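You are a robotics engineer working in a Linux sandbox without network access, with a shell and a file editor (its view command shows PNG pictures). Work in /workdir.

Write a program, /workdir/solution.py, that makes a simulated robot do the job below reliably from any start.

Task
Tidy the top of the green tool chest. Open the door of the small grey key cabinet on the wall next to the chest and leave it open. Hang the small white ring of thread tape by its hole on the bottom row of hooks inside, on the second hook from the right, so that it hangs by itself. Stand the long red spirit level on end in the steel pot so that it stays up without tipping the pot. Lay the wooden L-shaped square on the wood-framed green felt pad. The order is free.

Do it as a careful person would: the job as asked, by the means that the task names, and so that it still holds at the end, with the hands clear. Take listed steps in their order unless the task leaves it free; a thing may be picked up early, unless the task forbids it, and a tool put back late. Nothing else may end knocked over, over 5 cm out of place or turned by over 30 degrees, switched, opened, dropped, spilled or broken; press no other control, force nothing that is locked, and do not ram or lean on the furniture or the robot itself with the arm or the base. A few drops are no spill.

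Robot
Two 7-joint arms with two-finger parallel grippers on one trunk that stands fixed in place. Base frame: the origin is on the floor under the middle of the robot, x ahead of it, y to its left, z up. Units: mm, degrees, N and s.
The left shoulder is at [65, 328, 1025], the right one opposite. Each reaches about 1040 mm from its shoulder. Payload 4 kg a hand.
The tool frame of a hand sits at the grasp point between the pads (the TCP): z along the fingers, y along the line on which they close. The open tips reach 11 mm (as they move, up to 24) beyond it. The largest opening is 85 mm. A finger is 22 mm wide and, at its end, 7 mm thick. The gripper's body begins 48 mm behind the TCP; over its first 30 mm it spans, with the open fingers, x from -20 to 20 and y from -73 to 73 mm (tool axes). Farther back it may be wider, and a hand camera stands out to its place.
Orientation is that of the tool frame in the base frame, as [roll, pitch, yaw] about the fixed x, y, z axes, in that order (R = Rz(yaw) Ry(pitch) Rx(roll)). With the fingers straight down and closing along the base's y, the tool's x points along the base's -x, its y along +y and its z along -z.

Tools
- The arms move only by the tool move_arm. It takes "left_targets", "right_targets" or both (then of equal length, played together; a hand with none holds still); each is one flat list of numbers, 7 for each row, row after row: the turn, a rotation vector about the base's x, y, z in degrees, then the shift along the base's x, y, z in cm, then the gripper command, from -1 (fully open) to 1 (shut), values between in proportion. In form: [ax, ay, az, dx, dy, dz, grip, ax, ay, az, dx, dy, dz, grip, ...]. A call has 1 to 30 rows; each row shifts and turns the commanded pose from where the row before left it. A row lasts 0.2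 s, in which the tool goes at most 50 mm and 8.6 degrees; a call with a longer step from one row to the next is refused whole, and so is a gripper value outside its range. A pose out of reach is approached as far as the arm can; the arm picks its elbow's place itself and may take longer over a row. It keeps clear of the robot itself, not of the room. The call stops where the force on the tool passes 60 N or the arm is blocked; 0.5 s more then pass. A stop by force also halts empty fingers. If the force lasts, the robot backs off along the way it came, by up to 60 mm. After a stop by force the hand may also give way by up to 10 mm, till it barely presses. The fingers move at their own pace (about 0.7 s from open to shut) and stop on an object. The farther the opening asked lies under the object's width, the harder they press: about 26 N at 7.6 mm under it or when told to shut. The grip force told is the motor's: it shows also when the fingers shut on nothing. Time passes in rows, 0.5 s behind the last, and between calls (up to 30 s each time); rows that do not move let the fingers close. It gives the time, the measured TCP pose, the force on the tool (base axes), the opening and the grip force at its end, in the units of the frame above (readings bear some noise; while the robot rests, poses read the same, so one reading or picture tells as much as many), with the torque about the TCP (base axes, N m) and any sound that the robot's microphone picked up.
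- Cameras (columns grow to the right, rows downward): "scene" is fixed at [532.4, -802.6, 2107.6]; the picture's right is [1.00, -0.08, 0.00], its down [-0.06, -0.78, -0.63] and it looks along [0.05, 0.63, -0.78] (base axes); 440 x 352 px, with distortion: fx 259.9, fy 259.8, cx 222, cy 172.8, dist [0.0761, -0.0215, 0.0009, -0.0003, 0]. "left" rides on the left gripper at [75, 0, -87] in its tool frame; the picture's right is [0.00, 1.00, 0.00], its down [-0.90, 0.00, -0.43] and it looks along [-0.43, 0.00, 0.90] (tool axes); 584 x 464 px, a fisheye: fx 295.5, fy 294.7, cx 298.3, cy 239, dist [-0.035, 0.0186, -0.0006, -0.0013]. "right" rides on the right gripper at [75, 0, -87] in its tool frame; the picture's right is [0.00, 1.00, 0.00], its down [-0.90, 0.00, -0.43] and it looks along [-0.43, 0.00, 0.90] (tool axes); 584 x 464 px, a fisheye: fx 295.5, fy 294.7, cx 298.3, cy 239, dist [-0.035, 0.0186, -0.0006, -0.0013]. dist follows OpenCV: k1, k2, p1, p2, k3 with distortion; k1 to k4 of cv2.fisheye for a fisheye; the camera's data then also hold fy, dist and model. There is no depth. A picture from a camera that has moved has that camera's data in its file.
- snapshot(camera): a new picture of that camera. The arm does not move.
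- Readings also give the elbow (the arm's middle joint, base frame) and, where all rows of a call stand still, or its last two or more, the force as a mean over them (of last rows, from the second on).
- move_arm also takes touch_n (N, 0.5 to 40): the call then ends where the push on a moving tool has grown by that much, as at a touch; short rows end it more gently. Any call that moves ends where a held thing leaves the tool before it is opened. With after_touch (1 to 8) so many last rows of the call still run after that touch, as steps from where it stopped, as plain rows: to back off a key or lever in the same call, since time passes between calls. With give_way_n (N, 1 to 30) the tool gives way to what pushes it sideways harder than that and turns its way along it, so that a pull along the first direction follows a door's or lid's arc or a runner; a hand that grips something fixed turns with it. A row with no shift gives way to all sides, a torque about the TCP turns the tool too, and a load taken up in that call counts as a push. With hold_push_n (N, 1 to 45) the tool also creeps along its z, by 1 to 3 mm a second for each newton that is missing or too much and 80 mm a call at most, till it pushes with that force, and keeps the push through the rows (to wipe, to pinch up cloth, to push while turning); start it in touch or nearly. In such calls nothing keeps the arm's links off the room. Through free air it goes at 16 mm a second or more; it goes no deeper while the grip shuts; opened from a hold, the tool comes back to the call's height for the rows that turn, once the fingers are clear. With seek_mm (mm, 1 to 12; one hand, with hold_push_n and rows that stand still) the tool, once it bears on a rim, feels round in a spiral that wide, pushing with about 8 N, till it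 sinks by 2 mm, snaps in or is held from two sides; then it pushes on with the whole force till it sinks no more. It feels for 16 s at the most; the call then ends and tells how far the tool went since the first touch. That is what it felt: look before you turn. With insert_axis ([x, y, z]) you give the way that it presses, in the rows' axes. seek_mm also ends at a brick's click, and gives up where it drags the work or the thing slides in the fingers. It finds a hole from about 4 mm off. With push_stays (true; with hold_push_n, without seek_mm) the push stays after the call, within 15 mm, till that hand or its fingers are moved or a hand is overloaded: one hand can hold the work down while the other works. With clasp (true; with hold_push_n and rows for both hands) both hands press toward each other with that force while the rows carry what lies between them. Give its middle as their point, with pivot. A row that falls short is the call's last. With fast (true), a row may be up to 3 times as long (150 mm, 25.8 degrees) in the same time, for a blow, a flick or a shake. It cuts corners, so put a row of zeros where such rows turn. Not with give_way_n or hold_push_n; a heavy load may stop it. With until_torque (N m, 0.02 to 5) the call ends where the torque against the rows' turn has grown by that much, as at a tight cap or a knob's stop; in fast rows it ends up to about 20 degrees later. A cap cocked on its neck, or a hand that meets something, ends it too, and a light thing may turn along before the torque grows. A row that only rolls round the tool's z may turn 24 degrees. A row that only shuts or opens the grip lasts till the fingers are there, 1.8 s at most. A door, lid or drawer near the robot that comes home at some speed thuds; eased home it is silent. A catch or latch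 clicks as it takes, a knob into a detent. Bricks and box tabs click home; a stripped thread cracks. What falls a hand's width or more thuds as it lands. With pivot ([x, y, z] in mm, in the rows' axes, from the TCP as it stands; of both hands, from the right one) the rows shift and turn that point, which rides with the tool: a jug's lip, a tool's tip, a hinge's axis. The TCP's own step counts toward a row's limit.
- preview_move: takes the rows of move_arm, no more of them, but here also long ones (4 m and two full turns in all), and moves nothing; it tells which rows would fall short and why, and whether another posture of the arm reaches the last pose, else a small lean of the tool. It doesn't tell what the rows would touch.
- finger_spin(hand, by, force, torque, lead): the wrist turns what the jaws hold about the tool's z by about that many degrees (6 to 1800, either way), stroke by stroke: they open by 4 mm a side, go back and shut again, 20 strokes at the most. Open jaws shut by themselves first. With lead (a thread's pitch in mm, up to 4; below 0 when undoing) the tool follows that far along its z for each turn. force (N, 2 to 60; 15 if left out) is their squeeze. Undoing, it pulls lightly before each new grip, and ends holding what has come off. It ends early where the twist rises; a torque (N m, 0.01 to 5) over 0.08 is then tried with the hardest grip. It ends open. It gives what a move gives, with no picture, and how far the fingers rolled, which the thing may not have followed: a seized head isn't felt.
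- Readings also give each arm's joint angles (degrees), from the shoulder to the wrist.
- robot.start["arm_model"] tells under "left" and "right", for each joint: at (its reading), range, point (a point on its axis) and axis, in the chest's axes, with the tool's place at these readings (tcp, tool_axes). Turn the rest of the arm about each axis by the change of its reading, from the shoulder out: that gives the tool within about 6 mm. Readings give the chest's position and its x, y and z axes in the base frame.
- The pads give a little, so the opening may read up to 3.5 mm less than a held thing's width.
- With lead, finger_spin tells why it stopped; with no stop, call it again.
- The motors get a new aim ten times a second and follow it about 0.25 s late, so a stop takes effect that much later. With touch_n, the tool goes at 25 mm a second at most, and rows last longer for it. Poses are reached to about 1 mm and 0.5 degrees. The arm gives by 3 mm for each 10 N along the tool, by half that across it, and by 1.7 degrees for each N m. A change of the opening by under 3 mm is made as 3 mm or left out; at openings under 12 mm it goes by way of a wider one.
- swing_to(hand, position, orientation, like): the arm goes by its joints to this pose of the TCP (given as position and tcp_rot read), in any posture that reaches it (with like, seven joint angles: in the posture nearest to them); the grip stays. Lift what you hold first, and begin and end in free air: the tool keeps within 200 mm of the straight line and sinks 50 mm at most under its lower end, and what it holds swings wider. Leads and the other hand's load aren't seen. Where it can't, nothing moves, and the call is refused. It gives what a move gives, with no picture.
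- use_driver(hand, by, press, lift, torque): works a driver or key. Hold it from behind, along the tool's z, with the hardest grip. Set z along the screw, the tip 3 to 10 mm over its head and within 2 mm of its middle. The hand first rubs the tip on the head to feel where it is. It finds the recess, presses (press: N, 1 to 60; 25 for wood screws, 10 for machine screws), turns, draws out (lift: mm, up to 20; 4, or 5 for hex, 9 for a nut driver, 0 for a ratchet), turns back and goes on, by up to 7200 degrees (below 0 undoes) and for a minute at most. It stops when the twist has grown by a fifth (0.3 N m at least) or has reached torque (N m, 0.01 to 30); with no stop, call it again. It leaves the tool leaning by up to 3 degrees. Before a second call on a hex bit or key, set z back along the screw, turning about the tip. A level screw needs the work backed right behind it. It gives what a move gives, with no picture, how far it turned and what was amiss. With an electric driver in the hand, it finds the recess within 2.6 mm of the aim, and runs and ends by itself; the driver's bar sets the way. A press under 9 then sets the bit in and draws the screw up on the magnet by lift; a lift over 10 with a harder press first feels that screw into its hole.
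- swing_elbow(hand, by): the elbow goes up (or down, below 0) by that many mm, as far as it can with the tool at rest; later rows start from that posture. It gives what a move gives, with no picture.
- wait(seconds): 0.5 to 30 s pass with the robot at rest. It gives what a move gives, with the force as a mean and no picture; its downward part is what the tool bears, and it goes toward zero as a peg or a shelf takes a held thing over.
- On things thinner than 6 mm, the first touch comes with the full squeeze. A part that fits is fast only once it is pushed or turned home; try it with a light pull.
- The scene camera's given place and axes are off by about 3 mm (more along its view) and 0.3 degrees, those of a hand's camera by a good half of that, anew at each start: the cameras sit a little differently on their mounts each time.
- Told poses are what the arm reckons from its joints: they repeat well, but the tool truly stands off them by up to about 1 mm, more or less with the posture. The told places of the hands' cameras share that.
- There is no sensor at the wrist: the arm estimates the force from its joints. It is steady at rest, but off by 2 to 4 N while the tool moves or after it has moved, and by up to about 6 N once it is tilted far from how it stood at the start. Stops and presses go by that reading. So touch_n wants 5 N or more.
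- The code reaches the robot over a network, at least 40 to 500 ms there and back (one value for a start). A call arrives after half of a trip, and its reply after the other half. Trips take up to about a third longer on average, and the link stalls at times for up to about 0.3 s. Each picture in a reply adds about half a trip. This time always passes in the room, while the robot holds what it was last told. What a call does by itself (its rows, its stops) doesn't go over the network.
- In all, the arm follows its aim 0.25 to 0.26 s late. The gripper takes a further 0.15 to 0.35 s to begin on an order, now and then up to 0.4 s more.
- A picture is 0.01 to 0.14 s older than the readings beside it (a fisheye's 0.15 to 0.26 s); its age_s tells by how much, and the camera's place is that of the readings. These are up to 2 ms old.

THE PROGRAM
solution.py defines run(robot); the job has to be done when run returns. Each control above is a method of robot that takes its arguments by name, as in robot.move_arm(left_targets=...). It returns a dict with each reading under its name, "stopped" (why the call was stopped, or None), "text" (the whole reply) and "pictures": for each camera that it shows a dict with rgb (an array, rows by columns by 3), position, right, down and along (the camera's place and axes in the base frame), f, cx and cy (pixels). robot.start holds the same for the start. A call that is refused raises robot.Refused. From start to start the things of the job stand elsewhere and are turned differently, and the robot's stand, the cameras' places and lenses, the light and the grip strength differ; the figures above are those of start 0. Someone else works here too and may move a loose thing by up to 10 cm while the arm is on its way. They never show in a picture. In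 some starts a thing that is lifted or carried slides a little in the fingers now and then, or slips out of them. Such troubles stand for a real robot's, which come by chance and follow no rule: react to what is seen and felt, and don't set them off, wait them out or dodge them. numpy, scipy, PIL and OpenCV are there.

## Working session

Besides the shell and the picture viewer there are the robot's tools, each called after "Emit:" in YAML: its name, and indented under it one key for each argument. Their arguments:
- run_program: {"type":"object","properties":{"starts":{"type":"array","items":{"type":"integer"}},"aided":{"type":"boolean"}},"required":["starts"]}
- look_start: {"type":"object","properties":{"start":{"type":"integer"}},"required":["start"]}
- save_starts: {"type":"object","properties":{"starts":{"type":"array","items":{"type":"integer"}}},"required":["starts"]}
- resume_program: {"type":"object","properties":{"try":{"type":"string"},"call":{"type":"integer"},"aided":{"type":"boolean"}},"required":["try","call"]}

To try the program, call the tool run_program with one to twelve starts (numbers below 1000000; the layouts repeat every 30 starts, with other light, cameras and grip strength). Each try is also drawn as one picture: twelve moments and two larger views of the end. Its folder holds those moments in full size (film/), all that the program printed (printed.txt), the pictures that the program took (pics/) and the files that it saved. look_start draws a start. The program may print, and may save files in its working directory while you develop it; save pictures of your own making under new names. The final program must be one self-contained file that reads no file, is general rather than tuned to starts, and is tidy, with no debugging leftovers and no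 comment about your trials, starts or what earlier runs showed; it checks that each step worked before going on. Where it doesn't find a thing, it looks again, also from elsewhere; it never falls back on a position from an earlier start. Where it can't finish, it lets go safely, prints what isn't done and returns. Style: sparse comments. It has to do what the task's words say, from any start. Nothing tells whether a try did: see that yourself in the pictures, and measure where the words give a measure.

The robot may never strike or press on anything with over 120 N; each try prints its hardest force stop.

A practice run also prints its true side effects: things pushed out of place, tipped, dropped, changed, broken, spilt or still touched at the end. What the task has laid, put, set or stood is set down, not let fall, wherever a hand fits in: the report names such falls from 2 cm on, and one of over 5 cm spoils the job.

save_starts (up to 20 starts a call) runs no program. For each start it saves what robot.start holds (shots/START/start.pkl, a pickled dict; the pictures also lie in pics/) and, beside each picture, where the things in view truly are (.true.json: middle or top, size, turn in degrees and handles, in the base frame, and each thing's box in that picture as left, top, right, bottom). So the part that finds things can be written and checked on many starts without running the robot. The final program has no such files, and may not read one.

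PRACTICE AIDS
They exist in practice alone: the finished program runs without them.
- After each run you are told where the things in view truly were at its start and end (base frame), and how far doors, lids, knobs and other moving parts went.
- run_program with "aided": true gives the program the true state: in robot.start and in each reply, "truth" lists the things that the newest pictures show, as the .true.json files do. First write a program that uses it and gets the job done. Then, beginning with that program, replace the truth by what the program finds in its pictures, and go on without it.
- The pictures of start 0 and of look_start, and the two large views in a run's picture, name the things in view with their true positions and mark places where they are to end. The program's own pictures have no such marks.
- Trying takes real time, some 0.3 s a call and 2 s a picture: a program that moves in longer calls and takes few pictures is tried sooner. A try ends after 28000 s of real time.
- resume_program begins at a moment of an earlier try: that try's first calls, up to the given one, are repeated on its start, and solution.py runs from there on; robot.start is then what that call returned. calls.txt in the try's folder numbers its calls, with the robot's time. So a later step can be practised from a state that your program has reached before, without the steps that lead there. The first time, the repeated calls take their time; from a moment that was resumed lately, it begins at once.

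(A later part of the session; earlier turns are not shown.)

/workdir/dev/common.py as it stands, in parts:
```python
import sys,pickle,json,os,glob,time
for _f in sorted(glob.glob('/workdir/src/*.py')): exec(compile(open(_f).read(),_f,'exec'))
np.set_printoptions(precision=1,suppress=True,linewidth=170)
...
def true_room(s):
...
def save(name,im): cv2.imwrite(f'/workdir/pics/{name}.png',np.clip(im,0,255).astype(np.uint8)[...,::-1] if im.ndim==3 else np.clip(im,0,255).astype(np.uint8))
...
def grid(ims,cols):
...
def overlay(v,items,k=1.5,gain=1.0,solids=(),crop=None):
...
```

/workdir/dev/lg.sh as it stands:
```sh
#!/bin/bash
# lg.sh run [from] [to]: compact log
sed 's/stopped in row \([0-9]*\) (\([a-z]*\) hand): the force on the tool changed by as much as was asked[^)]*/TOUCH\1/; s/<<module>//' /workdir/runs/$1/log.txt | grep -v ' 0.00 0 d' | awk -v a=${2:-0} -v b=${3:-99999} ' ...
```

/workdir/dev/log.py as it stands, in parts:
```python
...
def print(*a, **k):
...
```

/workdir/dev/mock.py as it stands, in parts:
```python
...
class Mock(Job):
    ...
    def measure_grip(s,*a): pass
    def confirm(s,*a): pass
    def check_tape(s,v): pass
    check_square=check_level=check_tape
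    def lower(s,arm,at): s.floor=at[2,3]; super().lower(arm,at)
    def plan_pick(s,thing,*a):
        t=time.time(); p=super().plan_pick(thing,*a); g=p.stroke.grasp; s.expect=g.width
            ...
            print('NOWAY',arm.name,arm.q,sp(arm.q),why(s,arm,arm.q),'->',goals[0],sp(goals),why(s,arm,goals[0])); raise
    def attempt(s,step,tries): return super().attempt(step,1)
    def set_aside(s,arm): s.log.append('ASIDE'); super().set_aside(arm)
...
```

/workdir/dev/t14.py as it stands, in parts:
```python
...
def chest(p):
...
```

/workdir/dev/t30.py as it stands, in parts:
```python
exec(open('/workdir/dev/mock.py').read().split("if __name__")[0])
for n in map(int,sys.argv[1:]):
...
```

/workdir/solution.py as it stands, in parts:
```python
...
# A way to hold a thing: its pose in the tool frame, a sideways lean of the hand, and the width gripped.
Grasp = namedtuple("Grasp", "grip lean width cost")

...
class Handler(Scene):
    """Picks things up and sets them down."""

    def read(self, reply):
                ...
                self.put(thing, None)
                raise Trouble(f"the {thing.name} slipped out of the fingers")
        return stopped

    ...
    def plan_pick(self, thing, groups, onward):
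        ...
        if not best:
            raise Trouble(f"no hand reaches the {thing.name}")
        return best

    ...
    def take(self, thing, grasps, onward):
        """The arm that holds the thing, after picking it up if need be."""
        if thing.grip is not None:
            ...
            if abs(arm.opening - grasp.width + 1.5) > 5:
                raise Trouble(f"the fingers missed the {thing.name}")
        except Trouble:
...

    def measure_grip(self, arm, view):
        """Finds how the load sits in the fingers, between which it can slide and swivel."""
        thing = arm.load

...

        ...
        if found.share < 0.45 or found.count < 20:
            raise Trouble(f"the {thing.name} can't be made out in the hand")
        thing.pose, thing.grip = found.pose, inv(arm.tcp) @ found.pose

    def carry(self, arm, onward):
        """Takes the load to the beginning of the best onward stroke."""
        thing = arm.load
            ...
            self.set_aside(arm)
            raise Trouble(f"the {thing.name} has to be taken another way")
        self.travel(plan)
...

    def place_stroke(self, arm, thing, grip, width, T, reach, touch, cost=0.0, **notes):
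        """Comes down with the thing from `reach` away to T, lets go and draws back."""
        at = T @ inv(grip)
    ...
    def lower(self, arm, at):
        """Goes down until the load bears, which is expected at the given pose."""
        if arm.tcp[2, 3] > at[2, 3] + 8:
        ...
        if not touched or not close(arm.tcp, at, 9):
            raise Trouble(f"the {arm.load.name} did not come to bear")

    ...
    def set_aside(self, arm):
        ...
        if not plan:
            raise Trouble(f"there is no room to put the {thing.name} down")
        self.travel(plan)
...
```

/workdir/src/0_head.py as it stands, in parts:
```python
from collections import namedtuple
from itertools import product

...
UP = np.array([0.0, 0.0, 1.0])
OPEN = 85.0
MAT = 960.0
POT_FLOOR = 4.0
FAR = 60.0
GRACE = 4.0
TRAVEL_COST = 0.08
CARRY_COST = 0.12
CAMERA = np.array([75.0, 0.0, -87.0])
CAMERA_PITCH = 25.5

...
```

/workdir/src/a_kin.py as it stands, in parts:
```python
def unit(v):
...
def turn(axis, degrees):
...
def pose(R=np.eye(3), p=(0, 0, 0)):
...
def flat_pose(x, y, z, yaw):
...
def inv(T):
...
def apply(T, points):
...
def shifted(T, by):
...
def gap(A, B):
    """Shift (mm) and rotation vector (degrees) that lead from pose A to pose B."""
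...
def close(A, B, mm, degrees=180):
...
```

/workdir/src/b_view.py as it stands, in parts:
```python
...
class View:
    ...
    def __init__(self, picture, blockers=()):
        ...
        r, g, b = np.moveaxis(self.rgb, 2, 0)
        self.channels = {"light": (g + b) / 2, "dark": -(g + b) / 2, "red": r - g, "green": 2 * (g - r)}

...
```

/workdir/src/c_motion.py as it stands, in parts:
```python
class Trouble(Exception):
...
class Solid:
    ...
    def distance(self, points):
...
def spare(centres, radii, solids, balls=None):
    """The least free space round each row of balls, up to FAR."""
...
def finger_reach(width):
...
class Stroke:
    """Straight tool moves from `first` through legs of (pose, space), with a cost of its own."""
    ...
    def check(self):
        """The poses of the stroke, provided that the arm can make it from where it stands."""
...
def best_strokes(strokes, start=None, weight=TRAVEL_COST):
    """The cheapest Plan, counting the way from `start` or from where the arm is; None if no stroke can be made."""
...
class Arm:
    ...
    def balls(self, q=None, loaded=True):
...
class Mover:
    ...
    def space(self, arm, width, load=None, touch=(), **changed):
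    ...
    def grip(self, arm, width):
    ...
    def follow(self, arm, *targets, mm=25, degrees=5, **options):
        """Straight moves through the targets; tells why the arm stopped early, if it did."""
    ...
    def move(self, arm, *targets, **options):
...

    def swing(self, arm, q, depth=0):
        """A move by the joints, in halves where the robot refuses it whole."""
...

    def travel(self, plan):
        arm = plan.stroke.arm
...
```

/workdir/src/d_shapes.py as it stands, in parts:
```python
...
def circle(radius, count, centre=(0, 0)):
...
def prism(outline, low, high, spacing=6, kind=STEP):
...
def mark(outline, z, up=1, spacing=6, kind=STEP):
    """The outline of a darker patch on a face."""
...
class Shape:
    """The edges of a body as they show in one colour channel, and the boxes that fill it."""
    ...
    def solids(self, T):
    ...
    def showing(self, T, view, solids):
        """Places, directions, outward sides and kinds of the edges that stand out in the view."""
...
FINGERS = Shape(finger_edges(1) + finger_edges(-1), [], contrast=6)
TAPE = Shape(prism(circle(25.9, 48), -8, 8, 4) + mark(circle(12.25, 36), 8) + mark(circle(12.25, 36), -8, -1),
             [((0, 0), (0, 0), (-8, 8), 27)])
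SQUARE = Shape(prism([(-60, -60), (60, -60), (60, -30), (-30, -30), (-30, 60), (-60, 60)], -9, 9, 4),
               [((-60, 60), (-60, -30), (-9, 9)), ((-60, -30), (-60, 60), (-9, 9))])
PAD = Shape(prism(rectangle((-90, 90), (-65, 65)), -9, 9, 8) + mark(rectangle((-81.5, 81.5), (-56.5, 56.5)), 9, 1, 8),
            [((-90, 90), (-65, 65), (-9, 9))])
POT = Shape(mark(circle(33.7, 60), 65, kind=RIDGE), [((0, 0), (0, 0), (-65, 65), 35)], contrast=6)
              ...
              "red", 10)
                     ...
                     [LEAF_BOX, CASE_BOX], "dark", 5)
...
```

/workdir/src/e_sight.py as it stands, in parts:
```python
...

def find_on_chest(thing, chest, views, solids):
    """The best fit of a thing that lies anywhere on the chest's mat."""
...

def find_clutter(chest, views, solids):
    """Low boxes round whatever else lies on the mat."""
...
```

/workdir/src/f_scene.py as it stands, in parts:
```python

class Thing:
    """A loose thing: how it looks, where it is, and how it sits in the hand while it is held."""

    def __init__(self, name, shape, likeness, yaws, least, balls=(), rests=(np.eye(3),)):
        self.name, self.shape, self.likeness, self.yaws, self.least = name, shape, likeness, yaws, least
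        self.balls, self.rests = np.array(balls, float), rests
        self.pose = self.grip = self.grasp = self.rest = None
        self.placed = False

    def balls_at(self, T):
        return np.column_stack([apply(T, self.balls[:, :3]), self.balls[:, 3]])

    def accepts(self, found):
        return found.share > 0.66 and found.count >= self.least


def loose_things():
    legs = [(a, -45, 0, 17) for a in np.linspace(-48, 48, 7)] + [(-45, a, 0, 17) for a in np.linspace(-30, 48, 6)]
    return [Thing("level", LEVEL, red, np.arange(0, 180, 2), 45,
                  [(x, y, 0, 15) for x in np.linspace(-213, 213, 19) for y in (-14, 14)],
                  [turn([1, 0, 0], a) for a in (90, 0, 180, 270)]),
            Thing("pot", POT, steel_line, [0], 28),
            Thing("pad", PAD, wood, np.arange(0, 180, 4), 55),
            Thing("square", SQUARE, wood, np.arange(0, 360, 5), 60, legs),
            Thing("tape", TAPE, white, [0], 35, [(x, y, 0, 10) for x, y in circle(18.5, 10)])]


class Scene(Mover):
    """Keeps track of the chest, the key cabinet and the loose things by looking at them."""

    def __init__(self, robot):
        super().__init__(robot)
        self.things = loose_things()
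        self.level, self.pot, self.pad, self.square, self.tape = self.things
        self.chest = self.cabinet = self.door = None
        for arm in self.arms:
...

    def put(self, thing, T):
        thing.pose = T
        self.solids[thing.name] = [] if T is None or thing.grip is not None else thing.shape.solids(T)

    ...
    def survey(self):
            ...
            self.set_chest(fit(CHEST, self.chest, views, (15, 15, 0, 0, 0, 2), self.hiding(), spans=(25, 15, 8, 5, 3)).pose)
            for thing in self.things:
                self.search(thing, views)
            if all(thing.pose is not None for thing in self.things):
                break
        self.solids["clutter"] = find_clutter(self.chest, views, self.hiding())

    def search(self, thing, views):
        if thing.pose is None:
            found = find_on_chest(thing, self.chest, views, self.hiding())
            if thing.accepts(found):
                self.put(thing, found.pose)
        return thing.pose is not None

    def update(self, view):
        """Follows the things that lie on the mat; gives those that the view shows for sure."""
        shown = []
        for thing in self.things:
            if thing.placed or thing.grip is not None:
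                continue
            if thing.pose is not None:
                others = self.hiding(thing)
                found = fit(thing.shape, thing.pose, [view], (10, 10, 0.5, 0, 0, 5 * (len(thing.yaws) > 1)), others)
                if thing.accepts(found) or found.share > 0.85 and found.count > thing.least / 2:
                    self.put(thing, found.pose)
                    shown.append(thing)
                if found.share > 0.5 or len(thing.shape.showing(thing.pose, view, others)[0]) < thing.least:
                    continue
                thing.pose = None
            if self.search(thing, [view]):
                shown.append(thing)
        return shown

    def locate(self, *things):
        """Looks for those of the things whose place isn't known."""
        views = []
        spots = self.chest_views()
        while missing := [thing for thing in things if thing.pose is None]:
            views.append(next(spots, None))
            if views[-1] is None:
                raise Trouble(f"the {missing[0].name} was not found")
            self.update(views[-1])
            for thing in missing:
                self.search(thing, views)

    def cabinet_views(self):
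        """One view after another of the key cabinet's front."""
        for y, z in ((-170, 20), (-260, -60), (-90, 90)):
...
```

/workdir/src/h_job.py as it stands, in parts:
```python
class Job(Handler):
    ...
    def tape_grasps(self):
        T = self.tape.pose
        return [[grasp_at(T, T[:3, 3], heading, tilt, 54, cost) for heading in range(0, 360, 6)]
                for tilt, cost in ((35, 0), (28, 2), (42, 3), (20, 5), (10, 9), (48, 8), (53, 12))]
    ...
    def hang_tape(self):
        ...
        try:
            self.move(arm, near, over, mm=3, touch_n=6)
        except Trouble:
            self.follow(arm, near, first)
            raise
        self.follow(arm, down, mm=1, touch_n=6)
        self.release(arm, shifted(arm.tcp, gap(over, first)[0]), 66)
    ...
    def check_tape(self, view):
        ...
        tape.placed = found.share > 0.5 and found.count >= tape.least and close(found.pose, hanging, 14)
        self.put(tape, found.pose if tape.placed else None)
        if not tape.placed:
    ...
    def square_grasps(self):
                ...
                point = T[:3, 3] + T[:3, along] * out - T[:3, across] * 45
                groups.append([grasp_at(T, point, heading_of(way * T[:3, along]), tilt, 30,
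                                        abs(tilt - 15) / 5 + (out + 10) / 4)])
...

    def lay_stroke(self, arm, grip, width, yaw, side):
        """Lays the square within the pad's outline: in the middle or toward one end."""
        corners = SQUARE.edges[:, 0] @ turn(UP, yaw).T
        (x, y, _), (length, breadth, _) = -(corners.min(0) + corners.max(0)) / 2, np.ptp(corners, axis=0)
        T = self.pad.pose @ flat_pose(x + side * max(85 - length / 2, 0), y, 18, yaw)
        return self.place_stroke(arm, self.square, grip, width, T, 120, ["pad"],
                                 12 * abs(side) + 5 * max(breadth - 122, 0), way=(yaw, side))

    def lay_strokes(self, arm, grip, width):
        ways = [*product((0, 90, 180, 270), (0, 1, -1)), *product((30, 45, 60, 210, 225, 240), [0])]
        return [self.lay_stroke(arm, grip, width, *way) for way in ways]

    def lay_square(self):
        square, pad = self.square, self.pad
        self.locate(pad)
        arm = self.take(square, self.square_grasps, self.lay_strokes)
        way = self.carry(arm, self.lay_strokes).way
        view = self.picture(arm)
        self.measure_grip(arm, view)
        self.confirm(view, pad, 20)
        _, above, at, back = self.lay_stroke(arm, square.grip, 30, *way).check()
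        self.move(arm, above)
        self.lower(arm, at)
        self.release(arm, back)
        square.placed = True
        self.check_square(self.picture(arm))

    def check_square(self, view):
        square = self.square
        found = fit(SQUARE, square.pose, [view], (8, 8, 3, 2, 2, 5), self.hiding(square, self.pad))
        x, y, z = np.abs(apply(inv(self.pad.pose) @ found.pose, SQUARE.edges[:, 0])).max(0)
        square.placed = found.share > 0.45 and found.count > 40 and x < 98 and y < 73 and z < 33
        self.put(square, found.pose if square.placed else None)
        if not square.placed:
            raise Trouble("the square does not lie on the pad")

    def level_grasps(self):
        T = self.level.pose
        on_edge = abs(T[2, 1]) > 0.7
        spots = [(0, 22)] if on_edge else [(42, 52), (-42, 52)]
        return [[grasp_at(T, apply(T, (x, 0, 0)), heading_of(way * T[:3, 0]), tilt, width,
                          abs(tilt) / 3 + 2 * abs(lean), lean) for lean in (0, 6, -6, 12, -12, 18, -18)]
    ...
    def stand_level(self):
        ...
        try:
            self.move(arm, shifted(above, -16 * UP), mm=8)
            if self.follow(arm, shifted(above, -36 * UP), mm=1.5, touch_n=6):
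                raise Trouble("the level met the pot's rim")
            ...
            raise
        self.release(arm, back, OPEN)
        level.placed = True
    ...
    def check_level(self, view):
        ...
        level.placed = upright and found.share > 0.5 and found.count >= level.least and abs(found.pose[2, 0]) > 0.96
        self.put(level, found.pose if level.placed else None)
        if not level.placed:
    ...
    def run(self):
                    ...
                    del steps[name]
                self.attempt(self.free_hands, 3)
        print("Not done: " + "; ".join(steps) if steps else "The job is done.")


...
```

```bash
cd /workdir && export OMP_NUM_THREADS=1 OPENBLAS_NUM_THREADS=1 && cp -r src /tmp/src_bak1 && cat > src/g_handling.py <<'E'


# A way to hold a thing: its pose in the tool frame, a sideways lean of the hand, and the width gripped.
Grasp = namedtuple("Grasp", "grip lean width cost")


def grasp_at(thing, point, heading, tilt, width, cost, lean=0, rise=2):
    """A grasp with the tips `rise` over the thing's foot; the fingers tilt toward the heading and close across it."""
    R = turn(UP, heading) @ turn([0, 1, 0], -tilt) @ np.diag([1.0, -1, -1])
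    side = -1 if tilt < 0 else 1
    corner = R @ [-11 * side, 0, finger_reach(width)]
    lowest = np.r_[point[:2], thing.floor + rise] - turn(UP, heading)[:, 0] * side * 11 * (1 - abs(tilt) / 45)
    return Grasp(inv(pose(R, lowest - corner)) @ thing.pose, lean, width, cost)


def heading_of(direction):
    return np.degrees(np.arctan2(direction[1], direction[0]))


def clear_width(width):
    return min(width + 32, OPEN)


class Handler(Scene):
    """Picks things up and sets them down."""

    pot_home = None

    def read(self, reply):
        stopped = super().read(reply)
        for arm in self.arms:
            if arm.load and arm.opening < arm.load.grasp.width - 9:
                thing = self.unload(arm)
                self.put(thing, thing.pose if thing is self.pot else None, sure=False)
                raise Trouble(f"the {thing.name} slipped out of the fingers")
        return stopped

    def unload(self, arm):
        thing, arm.load = arm.load, None
        thing.grip = None
        self.put(thing, thing.pose)
        return thing

    @contextmanager
    def supposing(self, **changed):
        solids, self.solids = self.solids, {**self.solids, **changed}
        yield
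        self.solids = solids

    def room_for(self, thing, poses):
        """The least free space round the thing at each of the poses on the mat."""
        others = [solid for name, group in self.solids.items() if name not in ("mat", thing.name) for solid in group]
        return spare(np.array([thing.balls_at(T)[:, :3] for T in poses]), thing.balls[:, 3], others)

    def pick_stroke(self, arm, thing, grasp):
        T = thing.pose @ inv(grasp.grip)
        T = pose(turn(np.cross(T[:3, 1], UP), grasp.lean) @ T[:3, :3], T[:3, 3] + UP * abs(grasp.lean) / 4)
        ground = ["mat", "pad"] if thing.floor > MAT else ["mat"]
        opened = self.space(arm, clear_width(grasp.width), touch=ground)
        load = thing.balls_at(inv(T) @ thing.pose) - [0, 0, 0, 3]
        shut = self.space(arm, grasp.width, load, ground, **{thing.name: []})
        above = shifted(T, 75 * unit(UP - T[:3, 2]))
        return Stroke(arm, above, [(T, opened), (shifted(T, 20 * UP), shut), (above, shut)], grasp.cost, grasp=grasp)

    def plan_pick(self, thing, groups, onward, bound=np.inf):
        """The pick that costs least with its best onward stroke, and that cost. Each group's grasps share a sequel."""
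        picks = [best_strokes([self.pick_stroke(arm, thing, grasp) for grasp in group])
                 for arm in self.arms if not arm.load for group in groups]
        best = None
        for pick in sorted(filter(None, picks), key=lambda plan: plan.cost):
            if pick.cost + 20 > bound:
                break
            grasp = pick.stroke.grasp
            with self.supposing(**{thing.name: []}):
                sequel = best_strokes(onward(pick.stroke.arm, grasp.grip, grasp.width), pick.last, CARRY_COST)
            total = pick.cost + (sequel.cost if sequel else REGRASP_COST)
            if total < bound:
                best, bound = pick, total
        return best, bound

    def seize(self, thing, plan, stroke):
        """Goes to the thing, looks at it again and shuts the fingers on it; gives the rest of the stroke."""
        arm, grasp = plan.stroke.arm, plan.stroke.grasp
        self.grip(arm, clear_width(grasp.width))
        self.travel(plan)
        self.confirm(self.picture(arm), thing, 20)
        above, at, *rest = stroke(arm, thing, grasp).check()
        with self.or_back_to(arm, above):
            self.move(arm, above)
            self.move(arm, at, touch_n=10)
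            self.confirm(self.picture(arm), thing, 6, strict=False)
            self.grip(arm, 0)
            if abs(arm.opening - grasp.width + 1.5) > 5:
                self.grip(arm, clear_width(grasp.width))
                raise Trouble(f"the fingers missed the {thing.name}")
        arm.load, thing.grasp, thing.grip = thing, grasp, grasp.grip
        thing.rest = shifted(thing.pose, (MAT - thing.floor) * UP)
        self.put(thing, thing.pose)
        return rest

    def take(self, thing, grasps, onward):
        """The arm that holds the thing, after picking it up if need be."""
        if thing.grip is not None:
            return next(arm for arm in self.arms if arm.load is thing)
        self.locate(thing)
        plan, cost = self.plan_pick(thing, grasps(), onward)
        if cost > 65 and self.make_room(thing, grasps(), onward, cost):
            self.locate(thing)
            plan, cost = self.plan_pick(thing, grasps(), onward)
        if not plan:
            raise Trouble(f"no hand reaches the {thing.name}")
        arm = plan.stroke.arm
        self.move(arm, *self.seize(thing, plan, self.pick_stroke), mm=10)
        self.measure_grip(arm, self.picture(arm))
        return arm

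    def make_room(self, thing, groups, onward, cost):
        """Slides the pot aside if that makes it much easier to handle the thing; tells whether it did."""
        pot = self.pot
        if self.level.placed or not pot.sure:
            return False
        with self.supposing(pot=[]):
            free, least = self.plan_pick(thing, groups, onward, cost - 20)
        home = pot.pose[:3, 3] if self.pot_home is None else self.pot_home
        plan, bound = None, cost - 12
        for radius, extra in ((40, 0), (80, 15), (120, 20))[:1 if thing is self.level else 3]:
            for x, y in circle(radius, 12):
                goal = pose(p=home + [x, y, 0])
                if free and bound > least + extra + 5 and self.room_for(pot, between(pot.pose, goal, 10, 360)).min() > 6:
                    with self.supposing(pot=POT.solids(goal)):
                        better, total = self.plan_pick(thing, groups, onward, bound - extra)
                    if better and (slide := self.plan_slide(goal[:3, 3])):
                        plan, bound = slide, total + extra
        if plan:
            self.pot_home = home
            self.slide_pot(plan)
        return bool(plan)

    def slide_stroke(self, arm, pot, grasp, goal):
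        """Takes the pot by its top and moves it, barely lifted, to the goal."""
        pick = self.pick_stroke(arm, pot, grasp)
        (at, opened), (_, shut), _ = pick.legs
        by = goal - pot.pose[:3, 3]
        after = self.space(arm, OPEN, pot=POT.solids(pose(p=goal)))
        legs = [(at, opened), (shifted(at, 7 * UP), shut), (shifted(at, by + 7 * UP), shut), (shifted(at, by), shut),
                (shifted(pick.first, by), after)]
        return Stroke(arm, pick.first, legs, grasp.cost, grasp=grasp, goal=goal)

    def plan_slide(self, goal):
        grasps = [grasp_at(self.pot, self.pot.pose[:3, 3], heading, tilt, 70, tilt / 2, rise=104)
                  for heading in range(0, 360, 30) for tilt in (0, 15, 30)]
        return best_strokes([self.slide_stroke(arm, self.pot, grasp, goal)
                             for arm in self.arms if not arm.load for grasp in grasps])

    def slide_pot(self, plan):
        arm, pot = plan.stroke.arm, self.pot
        lifted, over, at, back = self.seize(pot, plan, partial(self.slide_stroke, goal=plan.stroke.goal))
        try:
            self.move(arm, lifted, over, mm=5)
            self.lower(arm, at)
        finally:
            if arm.load:
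                self.unload(arm)
            self.put(pot, pose(p=np.r_[pot.pose[:2, 3], pot.rest[2, 3]]))
            self.grip(arm, OPEN)
            self.follow(arm, shifted(arm.tcp, gap(at, back)[0]), mm=12)
        self.confirm(self.picture(arm), pot, 20)

    def return_pot(self):
        if self.pot_home is not None and not self.level.placed:
            self.locate(self.pot)
            if np.linalg.norm(self.pot.pose[:3, 3] - self.pot_home) > 46:
                plan = self.plan_slide(self.pot_home)
                if not plan:
                    raise Trouble("the pot can't be put back")
                self.slide_pot(plan)

    def measure_grip(self, arm, view):
        """Finds how the load sits in the fingers, between which it can slide and swivel."""
        thing = arm.load

        def attempt(grip, shift=(0, 0, 0), swivel=0):
            T = arm.tcp @ pose(turn([0, 1, 0], swivel), shift) @ grip
            return fit(thing.shape, T, [view], (6, 0, 6, 0, thing.swivel, 0), axes=arm.tcp[:3, :3], spans=(8, 5, 3, 2, 1.5))

        found = attempt(thing.grip)
        if found.share < 0.7:
            found = max([found] + [attempt(thing.grip, (x, 0, z), swivel * thing.swivel) for x in (-14, 0, 14)
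                                   for z in (-10, 0, 10) for swivel in (-3, 0, 3)], key=lambda f: f.merit)
        if found.share < 0.45 or found.count < 20:
            raise Trouble(f"the {thing.name} can't be made out in the hand")
        thing.pose, thing.grip = found.pose, inv(arm.tcp) @ found.pose

    def carry(self, arm, onward):
        """Takes the load to the beginning of the best onward stroke."""
        thing = arm.load
        plan = best_strokes(onward(arm, thing.grip, thing.grasp.width), weight=CARRY_COST)
        if not plan:
            self.set_aside(arm)
            raise Trouble(f"the {thing.name} has to be taken another way")
        self.travel(plan)
        return plan.stroke

    def place_stroke(self, arm, thing, grip, width, T, reach, touch, cost=0.0, **notes):
        """Comes down with the thing from `reach` away to T, lets go and draws back."""
        at = T @ inv(grip)
        loaded = self.space(arm, width, thing.balls_at(grip), touch)
        opened = self.space(arm, clear_width(width), touch=touch)
        back = shifted(at, reach * unit(UP - at[:3, 2]))
        return Stroke(arm, back, [(shifted(at, 25 * UP), loaded), (at, loaded), (back, opened)], cost, **notes)

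    def lower(self, arm, at):
        """Goes down until the load bears, which is expected at the given pose."""
        if arm.tcp[2, 3] > at[2, 3] + 12:
            self.move(arm, shifted(at, 9 * UP), touch_n=9)
        for _ in range(3):
            touched = self.follow(arm, shifted(at, -10 * UP), mm=1, touch_n=5)
            if arm.tcp[2, 3] < at[2, 3] + 3:
                break
        if not touched or not close(arm.tcp, at, 9):
            raise Trouble(f"the {arm.load.name} did not come to bear")

    def release(self, arm, back, width=None):
        thing = self.unload(arm)
        self.grip(arm, width or clear_width(thing.grasp.width))
        self.move(arm, back, mm=12)

    def set_aside(self, arm):
        """Puts the load down on a free part of the mat, at worst where it was taken from."""
        thing = arm.load
        places = [pose(turn(UP, yaw) @ thing.rest[:3, :3], (x, y, thing.rest[2, 3])) for yaw in range(0, 360, 30)
                  for x, y, _ in grid_points(self.chest, (-240, 241), (-120, 161), 0, 40).reshape(-1, 3)]
        options = [(T, max(40 - room, 0) + self.rng.uniform(0, 40))
                   for T, room in zip(places, self.room_for(thing, places)) if room > 8] + [(thing.rest, 80)]
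        plan = best_strokes([self.place_stroke(arm, thing, thing.grip, thing.grasp.width, T, 80, ["mat"], cost)
                             for T, cost in options])
        if not plan:
            raise Trouble(f"there is no room to put the {thing.name} down")
        self.travel(plan)
        _, above, at, back = plan.stroke.check()
        with self.or_back_to(arm, above):
            self.move(arm, above)
            self.lower(arm, at)
        self.release(arm, back)
        thing.sure = False
E
python3 - <<'E'
import re
def sub(p,a,b,n=1):
    s=open('/workdir/src/'+p).read(); assert a in s,(p,a); open('/workdir/src/'+p,'w').write(s.replace(a,b))
def between(p,a,b,new):
    s=open('/workdir/src/'+p).read(); i=s.index(a); j=s.index(b,i) if b else len(s); open('/workdir/src/'+p,'w').write(s[:i]+new+s[j:])
sub('0_head.py','from itertools import product','from contextlib import contextmanager\nfrom functools import partial\nfrom itertools import product')
sub('0_head.py','CARRY_COST = 0.12\n','CARRY_COST = 0.12\nREGRASP_COST = 400.0\n')
sub('0_head.py','POT_FLOOR = 4.0\n','PAD_HEIGHT = 18.0\nPOT_FLOOR = 4.0\n')
sub('c_motion.py','''    def swing(self, arm, q, depth=0):''','''    @contextmanager
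    def or_back_to(self, arm, *poses):
        """In case of trouble the tool draws back through these poses."""
        try:
            yield
        except Trouble:
            self.follow(arm, *poses, mm=12)
            raise

    def swing(self, arm, q, depth=0):''')
# shapes
sub('d_shapes.py','''TAPE = Shape(prism(circle(25.9, 48), -8, 8, 4) + mark(circle(12.25, 36), 8) + mark(circle(12.25, 36), -8, -1),''','''TAPE = Shape(prism(circle(25.9, 40), -8, 8, 4) + mark(circle(12.25, 36), 8) + mark(circle(12.25, 36), -8, -1),''')
sub('d_shapes.py','''SQUARE = Shape(prism([(-60, -60), (60, -60), (60, -30), (-30, -30), (-30, 60), (-60, 60)], -9, 9, 4),
               [((-60, 60), (-60, -30), (-9, 9)), ((-60, -30), (-60, 60), (-9, 9))])''','''SQUARE = Shape(prism([(-59.7, -59.7), (59.7, -59.7), (59.7, -30.3), (-30.3, -30.3), (-30.3, 59.7), (-59.7, 59.7)],
                     -8.8, 8.8, 4), [((-60, 60), (-60, -30), (-9, 9)), ((-60, -30), (-60, 60), (-9, 9))], "warm")''')
sub('b_view.py','''"red": r - g, "green": 2 * (g - r)}''','''"red": r - g, "green": 2 * (g - r),
                         "warm": r - b + (g + b) / 4}''')
between('e_sight.py','def find_on_chest','def find_clutter','''def find_on_chest(thing, chest, views, solids, pad):
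    """The best fit of a thing that lies anywhere on the chest's mat or on the pad, given as solids."""
    best = Fit(None, 0.0, 0)
    for R, floor in product(thing.rests, (0, PAD_HEIGHT)[:1 + len(pad)]):
        stamp, height = top_stamp(thing.shape, R, 4)
        points = grid_points(chest, (-380, 380), (-270, 270), floor + 2 * height, 2.5)
        image = plan_view(views, points, solids, thing.likeness)
        for x, y, yaw in best_matches(image, stamp, thing.yaws, 2.5, 5):
            foot = apply(chest, (x - 380, y - 270, 5))
            if any(solid.distance(foot) < 0 for solid in pad) == (floor > 0):
                T = chest @ flat_pose(x - 380, y - 270, floor + height, yaw) @ pose(R)
                found = fit(thing.shape, T, views, (20, 20, 0, 0, 0, 10 * (len(thing.yaws) > 1)), solids)
                best = max(best, found, key=lambda f: f.merit)
    return best


''')
between('f_scene.py','class Thing','class Scene','''class Thing:
    """A loose thing: how it looks, where it was last seen, and how it sits in the hand while it is held."""

    def __init__(self, name, shape, likeness, yaws, least, balls=(), swivel=0, rests=(np.eye(3),)):
        self.name, self.shape, self.likeness, self.yaws, self.least = name, shape, likeness, yaws, least
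        self.balls, self.swivel, self.rests = np.array(balls, float), swivel, rests
        self.pose = self.grip = self.grasp = self.rest = None
        self.sure = self.placed = False

    @property
    def floor(self):
        """The height of what it lies on: the mat or the pad."""
        raised = apply(self.pose, self.shape.edges[:, 0])[:, 2].min() > MAT + PAD_HEIGHT / 2
        return MAT + PAD_HEIGHT * (raised and self.shape is not POT)

    def balls_at(self, T):
        return np.column_stack([apply(T, self.balls[:, :3]), self.balls[:, 3]])

    def accepts(self, found):
        return found.share > 0.66 and found.count >= self.least


def loose_things():
    bar = [(x, y, 0, 15) for x in np.linspace(-213, 213, 19) for y in (-14, 14)]
    wall = [(x, y, z, 10) for x, y in circle(26, 10) for z in (-55, -20, 20, 55)]
    legs = [(a, -45, 0, 17) for a in np.linspace(-48, 48, 7)] + [(-45, a, 0, 17) for a in np.linspace(-30, 48, 6)]
    ring = [(x, y, 0, 10) for x, y in circle(18.5, 10)]
    return [Thing("level", LEVEL, red, np.arange(0, 180, 2), 45, bar, 6, [turn([1, 0, 0], a) for a in (90, 0, 180, 270)]),
            Thing("pot", POT, steel_line, [0], 28, wall),
            Thing("pad", PAD, wood, np.arange(0, 180, 4), 55),
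            Thing("square", SQUARE, wood, np.arange(0, 360, 5), 60, legs, 3),
            Thing("tape", TAPE, white, [0], 35, ring, 1.5)]


''')
sub('f_scene.py','''    def put(self, thing, T):
        thing.pose = T
''','''    def put(self, thing, T, sure=True):
        thing.pose, thing.sure = T, sure
''')
sub('f_scene.py','''            for thing in self.things:
                self.search(thing, views)
            if all(thing.pose is not None for thing in self.things):
                break''','''            if all([thing.sure or self.search(thing, views) for thing in self.things]):
                break''')
between('f_scene.py','    def search(','    def cabinet_views','''    def search(self, thing, views):
        pad = self.solids.get("pad", []) if thing in (self.square, self.tape) else []
        found = find_on_chest(thing, self.chest, views, self.hiding(thing), pad)
        if thing.accepts(found):
            self.put(thing, found.pose)
        return thing.accepts(found)

    def sighting(self, thing, view):
        """True if the view shows the thing, wherever; False if it is missing from its place; else None."""
        if thing.pose is None:
            return self.search(thing, [view])
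        others = self.hiding(thing)
        found = fit(thing.shape, thing.pose, [view], (10, 10, 0, 0, 0, 5 * (len(thing.yaws) > 1)), others)
        if thing.accepts(found) or found.share > 0.8 and found.count > thing.least / 2:
            self.put(thing, found.pose)
            return True
        missing = found.share < 0.4 and len(thing.shape.showing(thing.pose, view, others)[0]) >= thing.least
        if (missing or not thing.sure) and self.search(thing, [view]):
            return True
        return False if missing else None

    def update(self, view):
        """Follows the things that lie on the chest."""
        return {thing: self.sighting(thing, view) for thing in self.things if not thing.placed and thing.grip is None}

    def confirm(self, view, thing, mm, strict=True):
        """Makes sure that the thing lies where it was last seen; unless strict, that nothing speaks against it."""
        before = thing.pose
        seen = self.update(view)[thing]
        if seen is False or strict and not seen:
            thing.sure = False
            raise Trouble(f"the {thing.name} does not show where it was")
        if not close(before, thing.pose, mm, 10):
            raise Trouble(f"the {thing.name} has moved")

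    def locate(self, thing):
        """Looks for the thing unless its place is known."""
        views = []
        spots = self.chest_views()
        while not thing.sure:
            views.append(next(spots, None))
            if views[-1] is None:
                raise Trouble(f"the {thing.name} was not found")
            if not self.update(views[-1])[thing] and len(views) > 1:
                self.search(thing, views)

''')
# job
sub('h_job.py','grasp_at(T, T[:3, 3], heading, tilt, 54, cost)','grasp_at(self.tape, self.tape.pose[:3, 3], heading, tilt, 54, cost)')
sub('h_job.py','''        T = self.tape.pose
        return [[''','''        return [[''')
sub('h_job.py','grasp_at(T, point,','grasp_at(self.square, point,')
sub('h_job.py','grasp_at(T, apply(T, (x, 0, 0)),','grasp_at(self.level, apply(T, (x, 0, 0)),')
between('h_job.py','''        try:
            self.move(arm, near, over, mm=3''','''        self.follow(arm, down''','''        with self.or_back_to(arm, near, first):
            self.move(arm, near, over, mm=3, touch_n=6)
''')
sub('h_job.py','self.put(tape, found.pose if tape.placed else None)','self.put(tape, found.pose if tape.placed else None, tape.placed)')
between('h_job.py','    def lay_stroke(','    def level_grasps','''    def lay_stroke(self, arm, grip, width, yaw, side):
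        """Lays the square in the middle of the pad or toward one end; any overhang costs."""
        corners = SQUARE.edges[:, 0] @ turn(UP, yaw).T
        (x, y, _), (length, breadth, _) = -(corners.min(0) + corners.max(0)) / 2, np.ptp(corners, axis=0)
        T = self.pad.pose @ flat_pose(x + side * max(85 - length / 2, 0), y, PAD_HEIGHT, yaw)
        return self.place_stroke(arm, self.square, grip, width, T, 120, ["pad"],
                                 12 * abs(side) + 3 * max(breadth - 121, 0), way=(yaw, side))

    def lay_strokes(self, arm, grip, width):
        yaws = (-20, -10, 0, 15, 30, 45, 60, 75, 90, 100, 110)
        return [self.lay_stroke(arm, grip, width, yaw + half, side)
                for yaw, half, side in product(yaws, (0, 180), (0, 1, -1)) if not (side and 15 < yaw < 75)]

    def lay_square(self):
        square, pad = self.square, self.pad
        self.locate(pad)
        arm = self.take(square, self.square_grasps, self.lay_strokes)
        way = self.carry(arm, self.lay_strokes).way
        for strict, mm in ((True, 20), (False, 8)):
            view = self.picture(arm)
            self.measure_grip(arm, view)
            self.confirm(view, pad, mm, strict)
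            _, above, at, back = self.lay_stroke(arm, square.grip, 30, *way).check()
            self.move(arm, above)
        with self.or_back_to(arm, above):
            self.lower(arm, at)
        self.release(arm, back)
        self.check_square(self.picture(arm))

    def check_square(self, view):
        square = self.square
        found = fit(SQUARE, square.pose, [view], (8, 8, 3, 2, 2, 5), self.hiding(square, self.pad))
        seen = found.share > 0.45 and found.count > 40
        self.put(square, found.pose if seen else square.pose, seen)
        x, y, z = np.abs(apply(inv(self.pad.pose) @ square.pose, SQUARE.edges[:, 0])).max(0)
        square.placed = seen and self.sighting(self.pad, view) is not False and x < 98 and y < 82 and z < 33
        if not square.placed:
            raise Trouble("the square does not lie on the pad")

''')
between('h_job.py','''        try:
            self.move(arm, shifted(above, -16''','''        self.release(arm, back, OPEN)''','''        with self.or_back_to(arm, above):
            self.move(arm, shifted(above, -12 * UP), mm=8)
            if self.follow(arm, shifted(above, -36 * UP), mm=1.5, touch_n=6):
                raise Trouble("the level met the pot's rim")
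            self.lower(arm, at)
''')
sub('h_job.py','self.put(level, found.pose if level.placed else None)','self.put(level, found.pose if level.placed else level.pose, level.placed)')
sub('h_job.py','''                self.attempt(self.free_hands, 3)
''','''                self.attempt(self.free_hands, 3)
                self.attempt(self.return_pot, 3)
''')
# mock
p='/workdir/dev/mock.py'; s=open(p).read()
s=s[:s.index('    def plan_pick')]+'''    def seize(s,thing,p,*a):
        g=p.stroke.grasp; s.expect=g.width; z=(thing.pose@inv(g.grip))[:3,:3]
        s.log.append(f'{thing.name}[t{np.degrees(np.arcsin(z[2,0])):.0f} l{g.lean}]' if thing is not s.pot else f'POT{np.linalg.norm(p.stroke.goal-thing.pose[:3,3]):.0f}'); return super().seize(thing,p,*a)
'''+s[s.index('    def travel(s'):]
s=s.replace("def confirm(s,*a): pass","def confirm(s,*a,**k): pass\n    def locate(s,t): t.sure=True").replace("    check_square=check_level=check_tape","    check_level=check_tape\n    def check_square(s,v): s.square.placed=True; s.log.append('hy%.0f'%np.abs(apply(inv(s.pad.pose)@s.square.pose,SQUARE.edges[:,0]))[:,1].max())")
s=s.replace("def attempt(s,step,tries): return super().attempt(step,1)","def attempt(s,step,tries): return super().attempt(step,2)")
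open(p,'w').write(s)
E
(timeout 550 python3 dev/mock.py 3 9 13 21 > /tmp/a.txt 2>&1 & timeout 550 python3 dev/mock.py 8 2 17 26 > /tmp/b.txt 2>&1; wait; cat /tmp/a.txt /tmp/b.txt | cut -c1-330)
```

```text
3 The job is done.
     Pl look:r30 look:r12 pull:r55 look:r8 POT80 seiz:r48 tape[t35 l0] seiz:r11 carr:r31 POT80 seiz:r43 square[t55 l0] seiz:r37 carr:r63 hy53 level[t14 l0] seiz:r13 carr:r18 watc:l38 | calls 94 sim 192 cpu 35
9 The job is done.
     look:r30 look:r12 pull:r56 look:r16 POT80 seiz:r38 tape[t35 l0] seiz:r21 carr:r30 POT80 seiz:r45 square[t45 l0] seiz:r26 carr:r28 hy59 level[t14 l0] seiz:r11 carr:r19 watc:l38 | calls 100 sim 205 cpu 31
13 The job is done.
     Pl look:r30 look:r14 Pr pull:l59 look:l14 POT40 Pl seiz:r40 tape[t42 l0] Pr seiz:l24 carr:l29 square[t45 l0] Pl seiz:r25 carr:r21 hy53 level[t14 l0] seiz:r12 carr:r14 watc:l30 | calls 90 sim 180 cpu 31
21 hang_tape: no hand reaches the tape
hang_tape: no hand reaches the tape
hang_tape: no hand reaches the tape
hang_tape: no hand reaches the tape
Not done: hang up the tape
     Pl look:r30 look:r14 Pr pull:l60 look:l15 square[t45 l0] Pl seiz:r30 carr:r45 hy60 level[t14 l0] seiz:r13 carr:r15 watc:l33 | calls 61 sim 126 cpu 30
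8 The job is done.
     Pl look:r30 look:r14 Pr pull:l59 look:l14 POT40 Pl seiz:r40 tape[t48 l0] Pr seiz:l24 carr:l34 square[t45 l0] Pl seiz:r31 carr:r29 hy59 level[t14 l0] seiz:r14 carr:r21 watc:l32 | calls 93 sim 193 cpu 38
2 The job is done.
     Pl look:r30 look:r12 Pr pull:l41 look:l15 tape[t42 l0] seiz:l21 carr:l31 square[t45 l0] Pl seiz:r37 carr:r125 hy69 level[t14 l0] seiz:r11 carr:r16 watc:l32 | calls 74 sim 157 cpu 17
17 The job is done.
     look:r30 look:r12 pull:r56 look:r16 POT40 seiz:r38 tape[t42 l0] seiz:r22 carr:r33 square[t55 l0] seiz:r37 carr:r29 hy59 level[t14 l0] seiz:r16 carr:r21 watc:l38 | calls 88 sim 187 cpu 34
26 The job is done.
     Pl look:r30 look:r12 Pr pull:l40 look:l15 tape[t42 l0] seiz:l30 carr:l31 square[t55 l0] Pl seiz:r21 carr:r87 hy69 level[t-14 l0] seiz:r15 carr:r16 watc:l32 | calls 75 sim 158 cpu 19
```

```bash
cd /workdir && export OMP_NUM_THREADS=1 OPENBLAS_NUM_THREADS=1 && cat > dev/ed.py <<'E'
def sub(p,a,b):
    p='/workdir/'+(p if '/' in p else 'src/'+p); s=open(p).read(); assert a in s,(p,a); open(p,'w').write(s.replace(a,b))
def between(p,a,b,new):
    p='/workdir/'+(p if '/' in p else 'src/'+p); s=open(p).read(); i=s.index(a); j=s.index(b,i) if b else len(s); open(p,'w').write(s[:i]+new+s[j:])
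E
python3 - <<'E'
exec(open('/workdir/dev/ed.py').read())
sub('g_handling.py','''                if free and bound > least + extra + 5 and self.room_for(pot, between(pot.pose, goal, 10, 360)).min() > 6:
''','''                room = self.room_for(pot, [pot.pose] + between(pot.pose, goal, 10, 360))
                if free and bound > least + extra + 5 and room[-1] > 8 and room.min() > min(room[0] - 1, 6):
''')
sub('g_handling.py','''            if np.linalg.norm(self.pot.pose[:3, 3] - self.pot_home) > 46:
                plan = self.plan_slide(self.pot_home)
''','''            away = self.pot.pose[:3, 3] - self.pot_home
            if np.linalg.norm(away) > 45:
                plan = self.plan_slide(self.pot_home + 15 * unit(away))
''')
sub('g_handling.py',"((40, 0), (80, 15), (120, 20))","((38, 0), (80, 15), (120, 20))")
E
nohup python3 dev/mock.py 21 0 1 5 7 10 11 14 15 16 18 19 20 22 23 24 25 28 29 6 > /tmp/m1.txt 2>&1 &
cat > dev/t31.py <<'E'
exec(open('/workdir/dev/common.py').read())
ims=[]
C=true_room(12)@pose(p=(0,0,1480))
for v,r in views('015_start12'):
    if r['call'] in (17,21,25,28):
        f=fit(SHUT_CABINET,C,[v],(12,20,20,0,0,.4),axes=C[:3,:3],spans=(25,15,8,5,3,2))
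        print(r['call'],f.share,f.count,apply(inv(C),f.pose[:3,3]),apply(inv(C),v.eye))
        ims.append(overlay(v,[(SHUT_CABINET,C)],k=1.2))
save('m',grid(ims,2))
E
python3 dev/t31.py; dev/lg.sh 015_start12 0 75 | grep -v ' sw \|fit' | head -30
```

```text
17 0.5 76 [-0.8 -2.5 -0.4] [-369.6 -171.1   21.4]
21 0.3489583333333333 67 [ -1.3 -10.9  -0.6] [-370.  -260.7  -58.3]
25 0.5308641975308642 86 [ 0.4 -2.9 -0. ] [-370.2  -91.8   91.2]
28 0.5032679738562091 77 [-0.9 -2.4 -0.2] [-369.6 -171.2   21.7]
[  0.0 c0]   cabinet [ 682.9  434.3 1480. ] [-0. -0. 45.]
[  0.0 c0] PLAN chest_views<survey right 30 [ 622.8 -204.9 1277.7] [-180.   -28.7  -10.3] 
[ 13.9 c6]   PIC 6 right picture<chest_views
[ 13.9 c6]     TRUE tape [863.   0. 968.] 45.0 0
[ 13.9 c6]     TRUE level [ 718. -286.  986.] 45.0 0
[ 13.9 c6]     TRUE pot [ 655. -115. 1025.] -1.0 0
[ 13.9 c6]     TRUE square [ 556. -256.  969.] -39.0 0
[ 13.9 c6]     TRUE pad [ 992. -199.  969.] -106.0 0
[ 13.9 c6]   cabinet [ 680.6  437.4 1480. ] [-0.  -0.  44.9]
[ 13.9 c6]   search level [ 718.4 -287.1  985.6] [90.  -0.  44.8]
[ 13.9 c6]   search pot [ 654.9 -115.2 1025.1] [-0.  -0.  44.9]
[ 13.9 c6]   search pad [ 993.3 -199.9  969.2] [-0.  -0.  73.8]
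[ 13.9 c6]   search tape [864.7  -0.7 967.9] [-0.  -0.  44.9]
[ 13.9 c6] PLAN chest_views<survey right 19 [ 732.   -20.4 1155.6] [-180.   -35.5  -10.4] 
[ 22.1 c9]   PIC 9 right picture<chest_views
[ 22.1 c9]   cabinet [ 679.6  436.8 1480. ] [-0.  -0.  44.9]
[ 22.1 c9]   search level [ 718.4 -287.1  985.6] [90.  -0.  44.8]
[ 22.1 c9]   search pot [ 654.9 -115.2 1025.1] [-0.  -0.  44.9]
[ 22.1 c9]   search pad [ 993.3 -199.9  969.2] [-0.  -0.  73.8]
[ 22.1 c9]   search tape [864.7  -0.7 967.9] [-0.  -0.  44.9]
[ 22.1 c9] PLAN chest_views<survey right 5 [ 510.2 -216.  1228.3] [-180.   -27.4  -45.1] 
[ 26.8 c12]   PIC 12 right picture<chest_views
[ 26.8 c12]   cabinet [ 679.8  437.  1480. ] [-0. -0. 45.]
[ 26.8 c12]   search level [ 718.4 -287.1  985.6] [90.  -0.  44.8]
[ 26.8 c12]   search pot [ 654.9 -115.2 1025.1] [-0.  -0.  44.9]
[ 26.8 c12]   search pad [ 993.3 -199.9  969.2] [-0.  -0.  73.8]
[ 26.8 c12]   search square [ 555.8 -257.3  968.7] [ -0.   -0.  -39.4]
[ 26.8 c12]   search tape [864.7  -0.7 967.9] [-0.  -0.  44.9]
[ 26.8 c12] PLAN cabinet_views<find_cabinet right 10 [ 602.1  126.7 1436.6] [   0.   -82.7 -131.8] 
[ 38.1 c17]   PIC 17 right picture<cabinet_views
```

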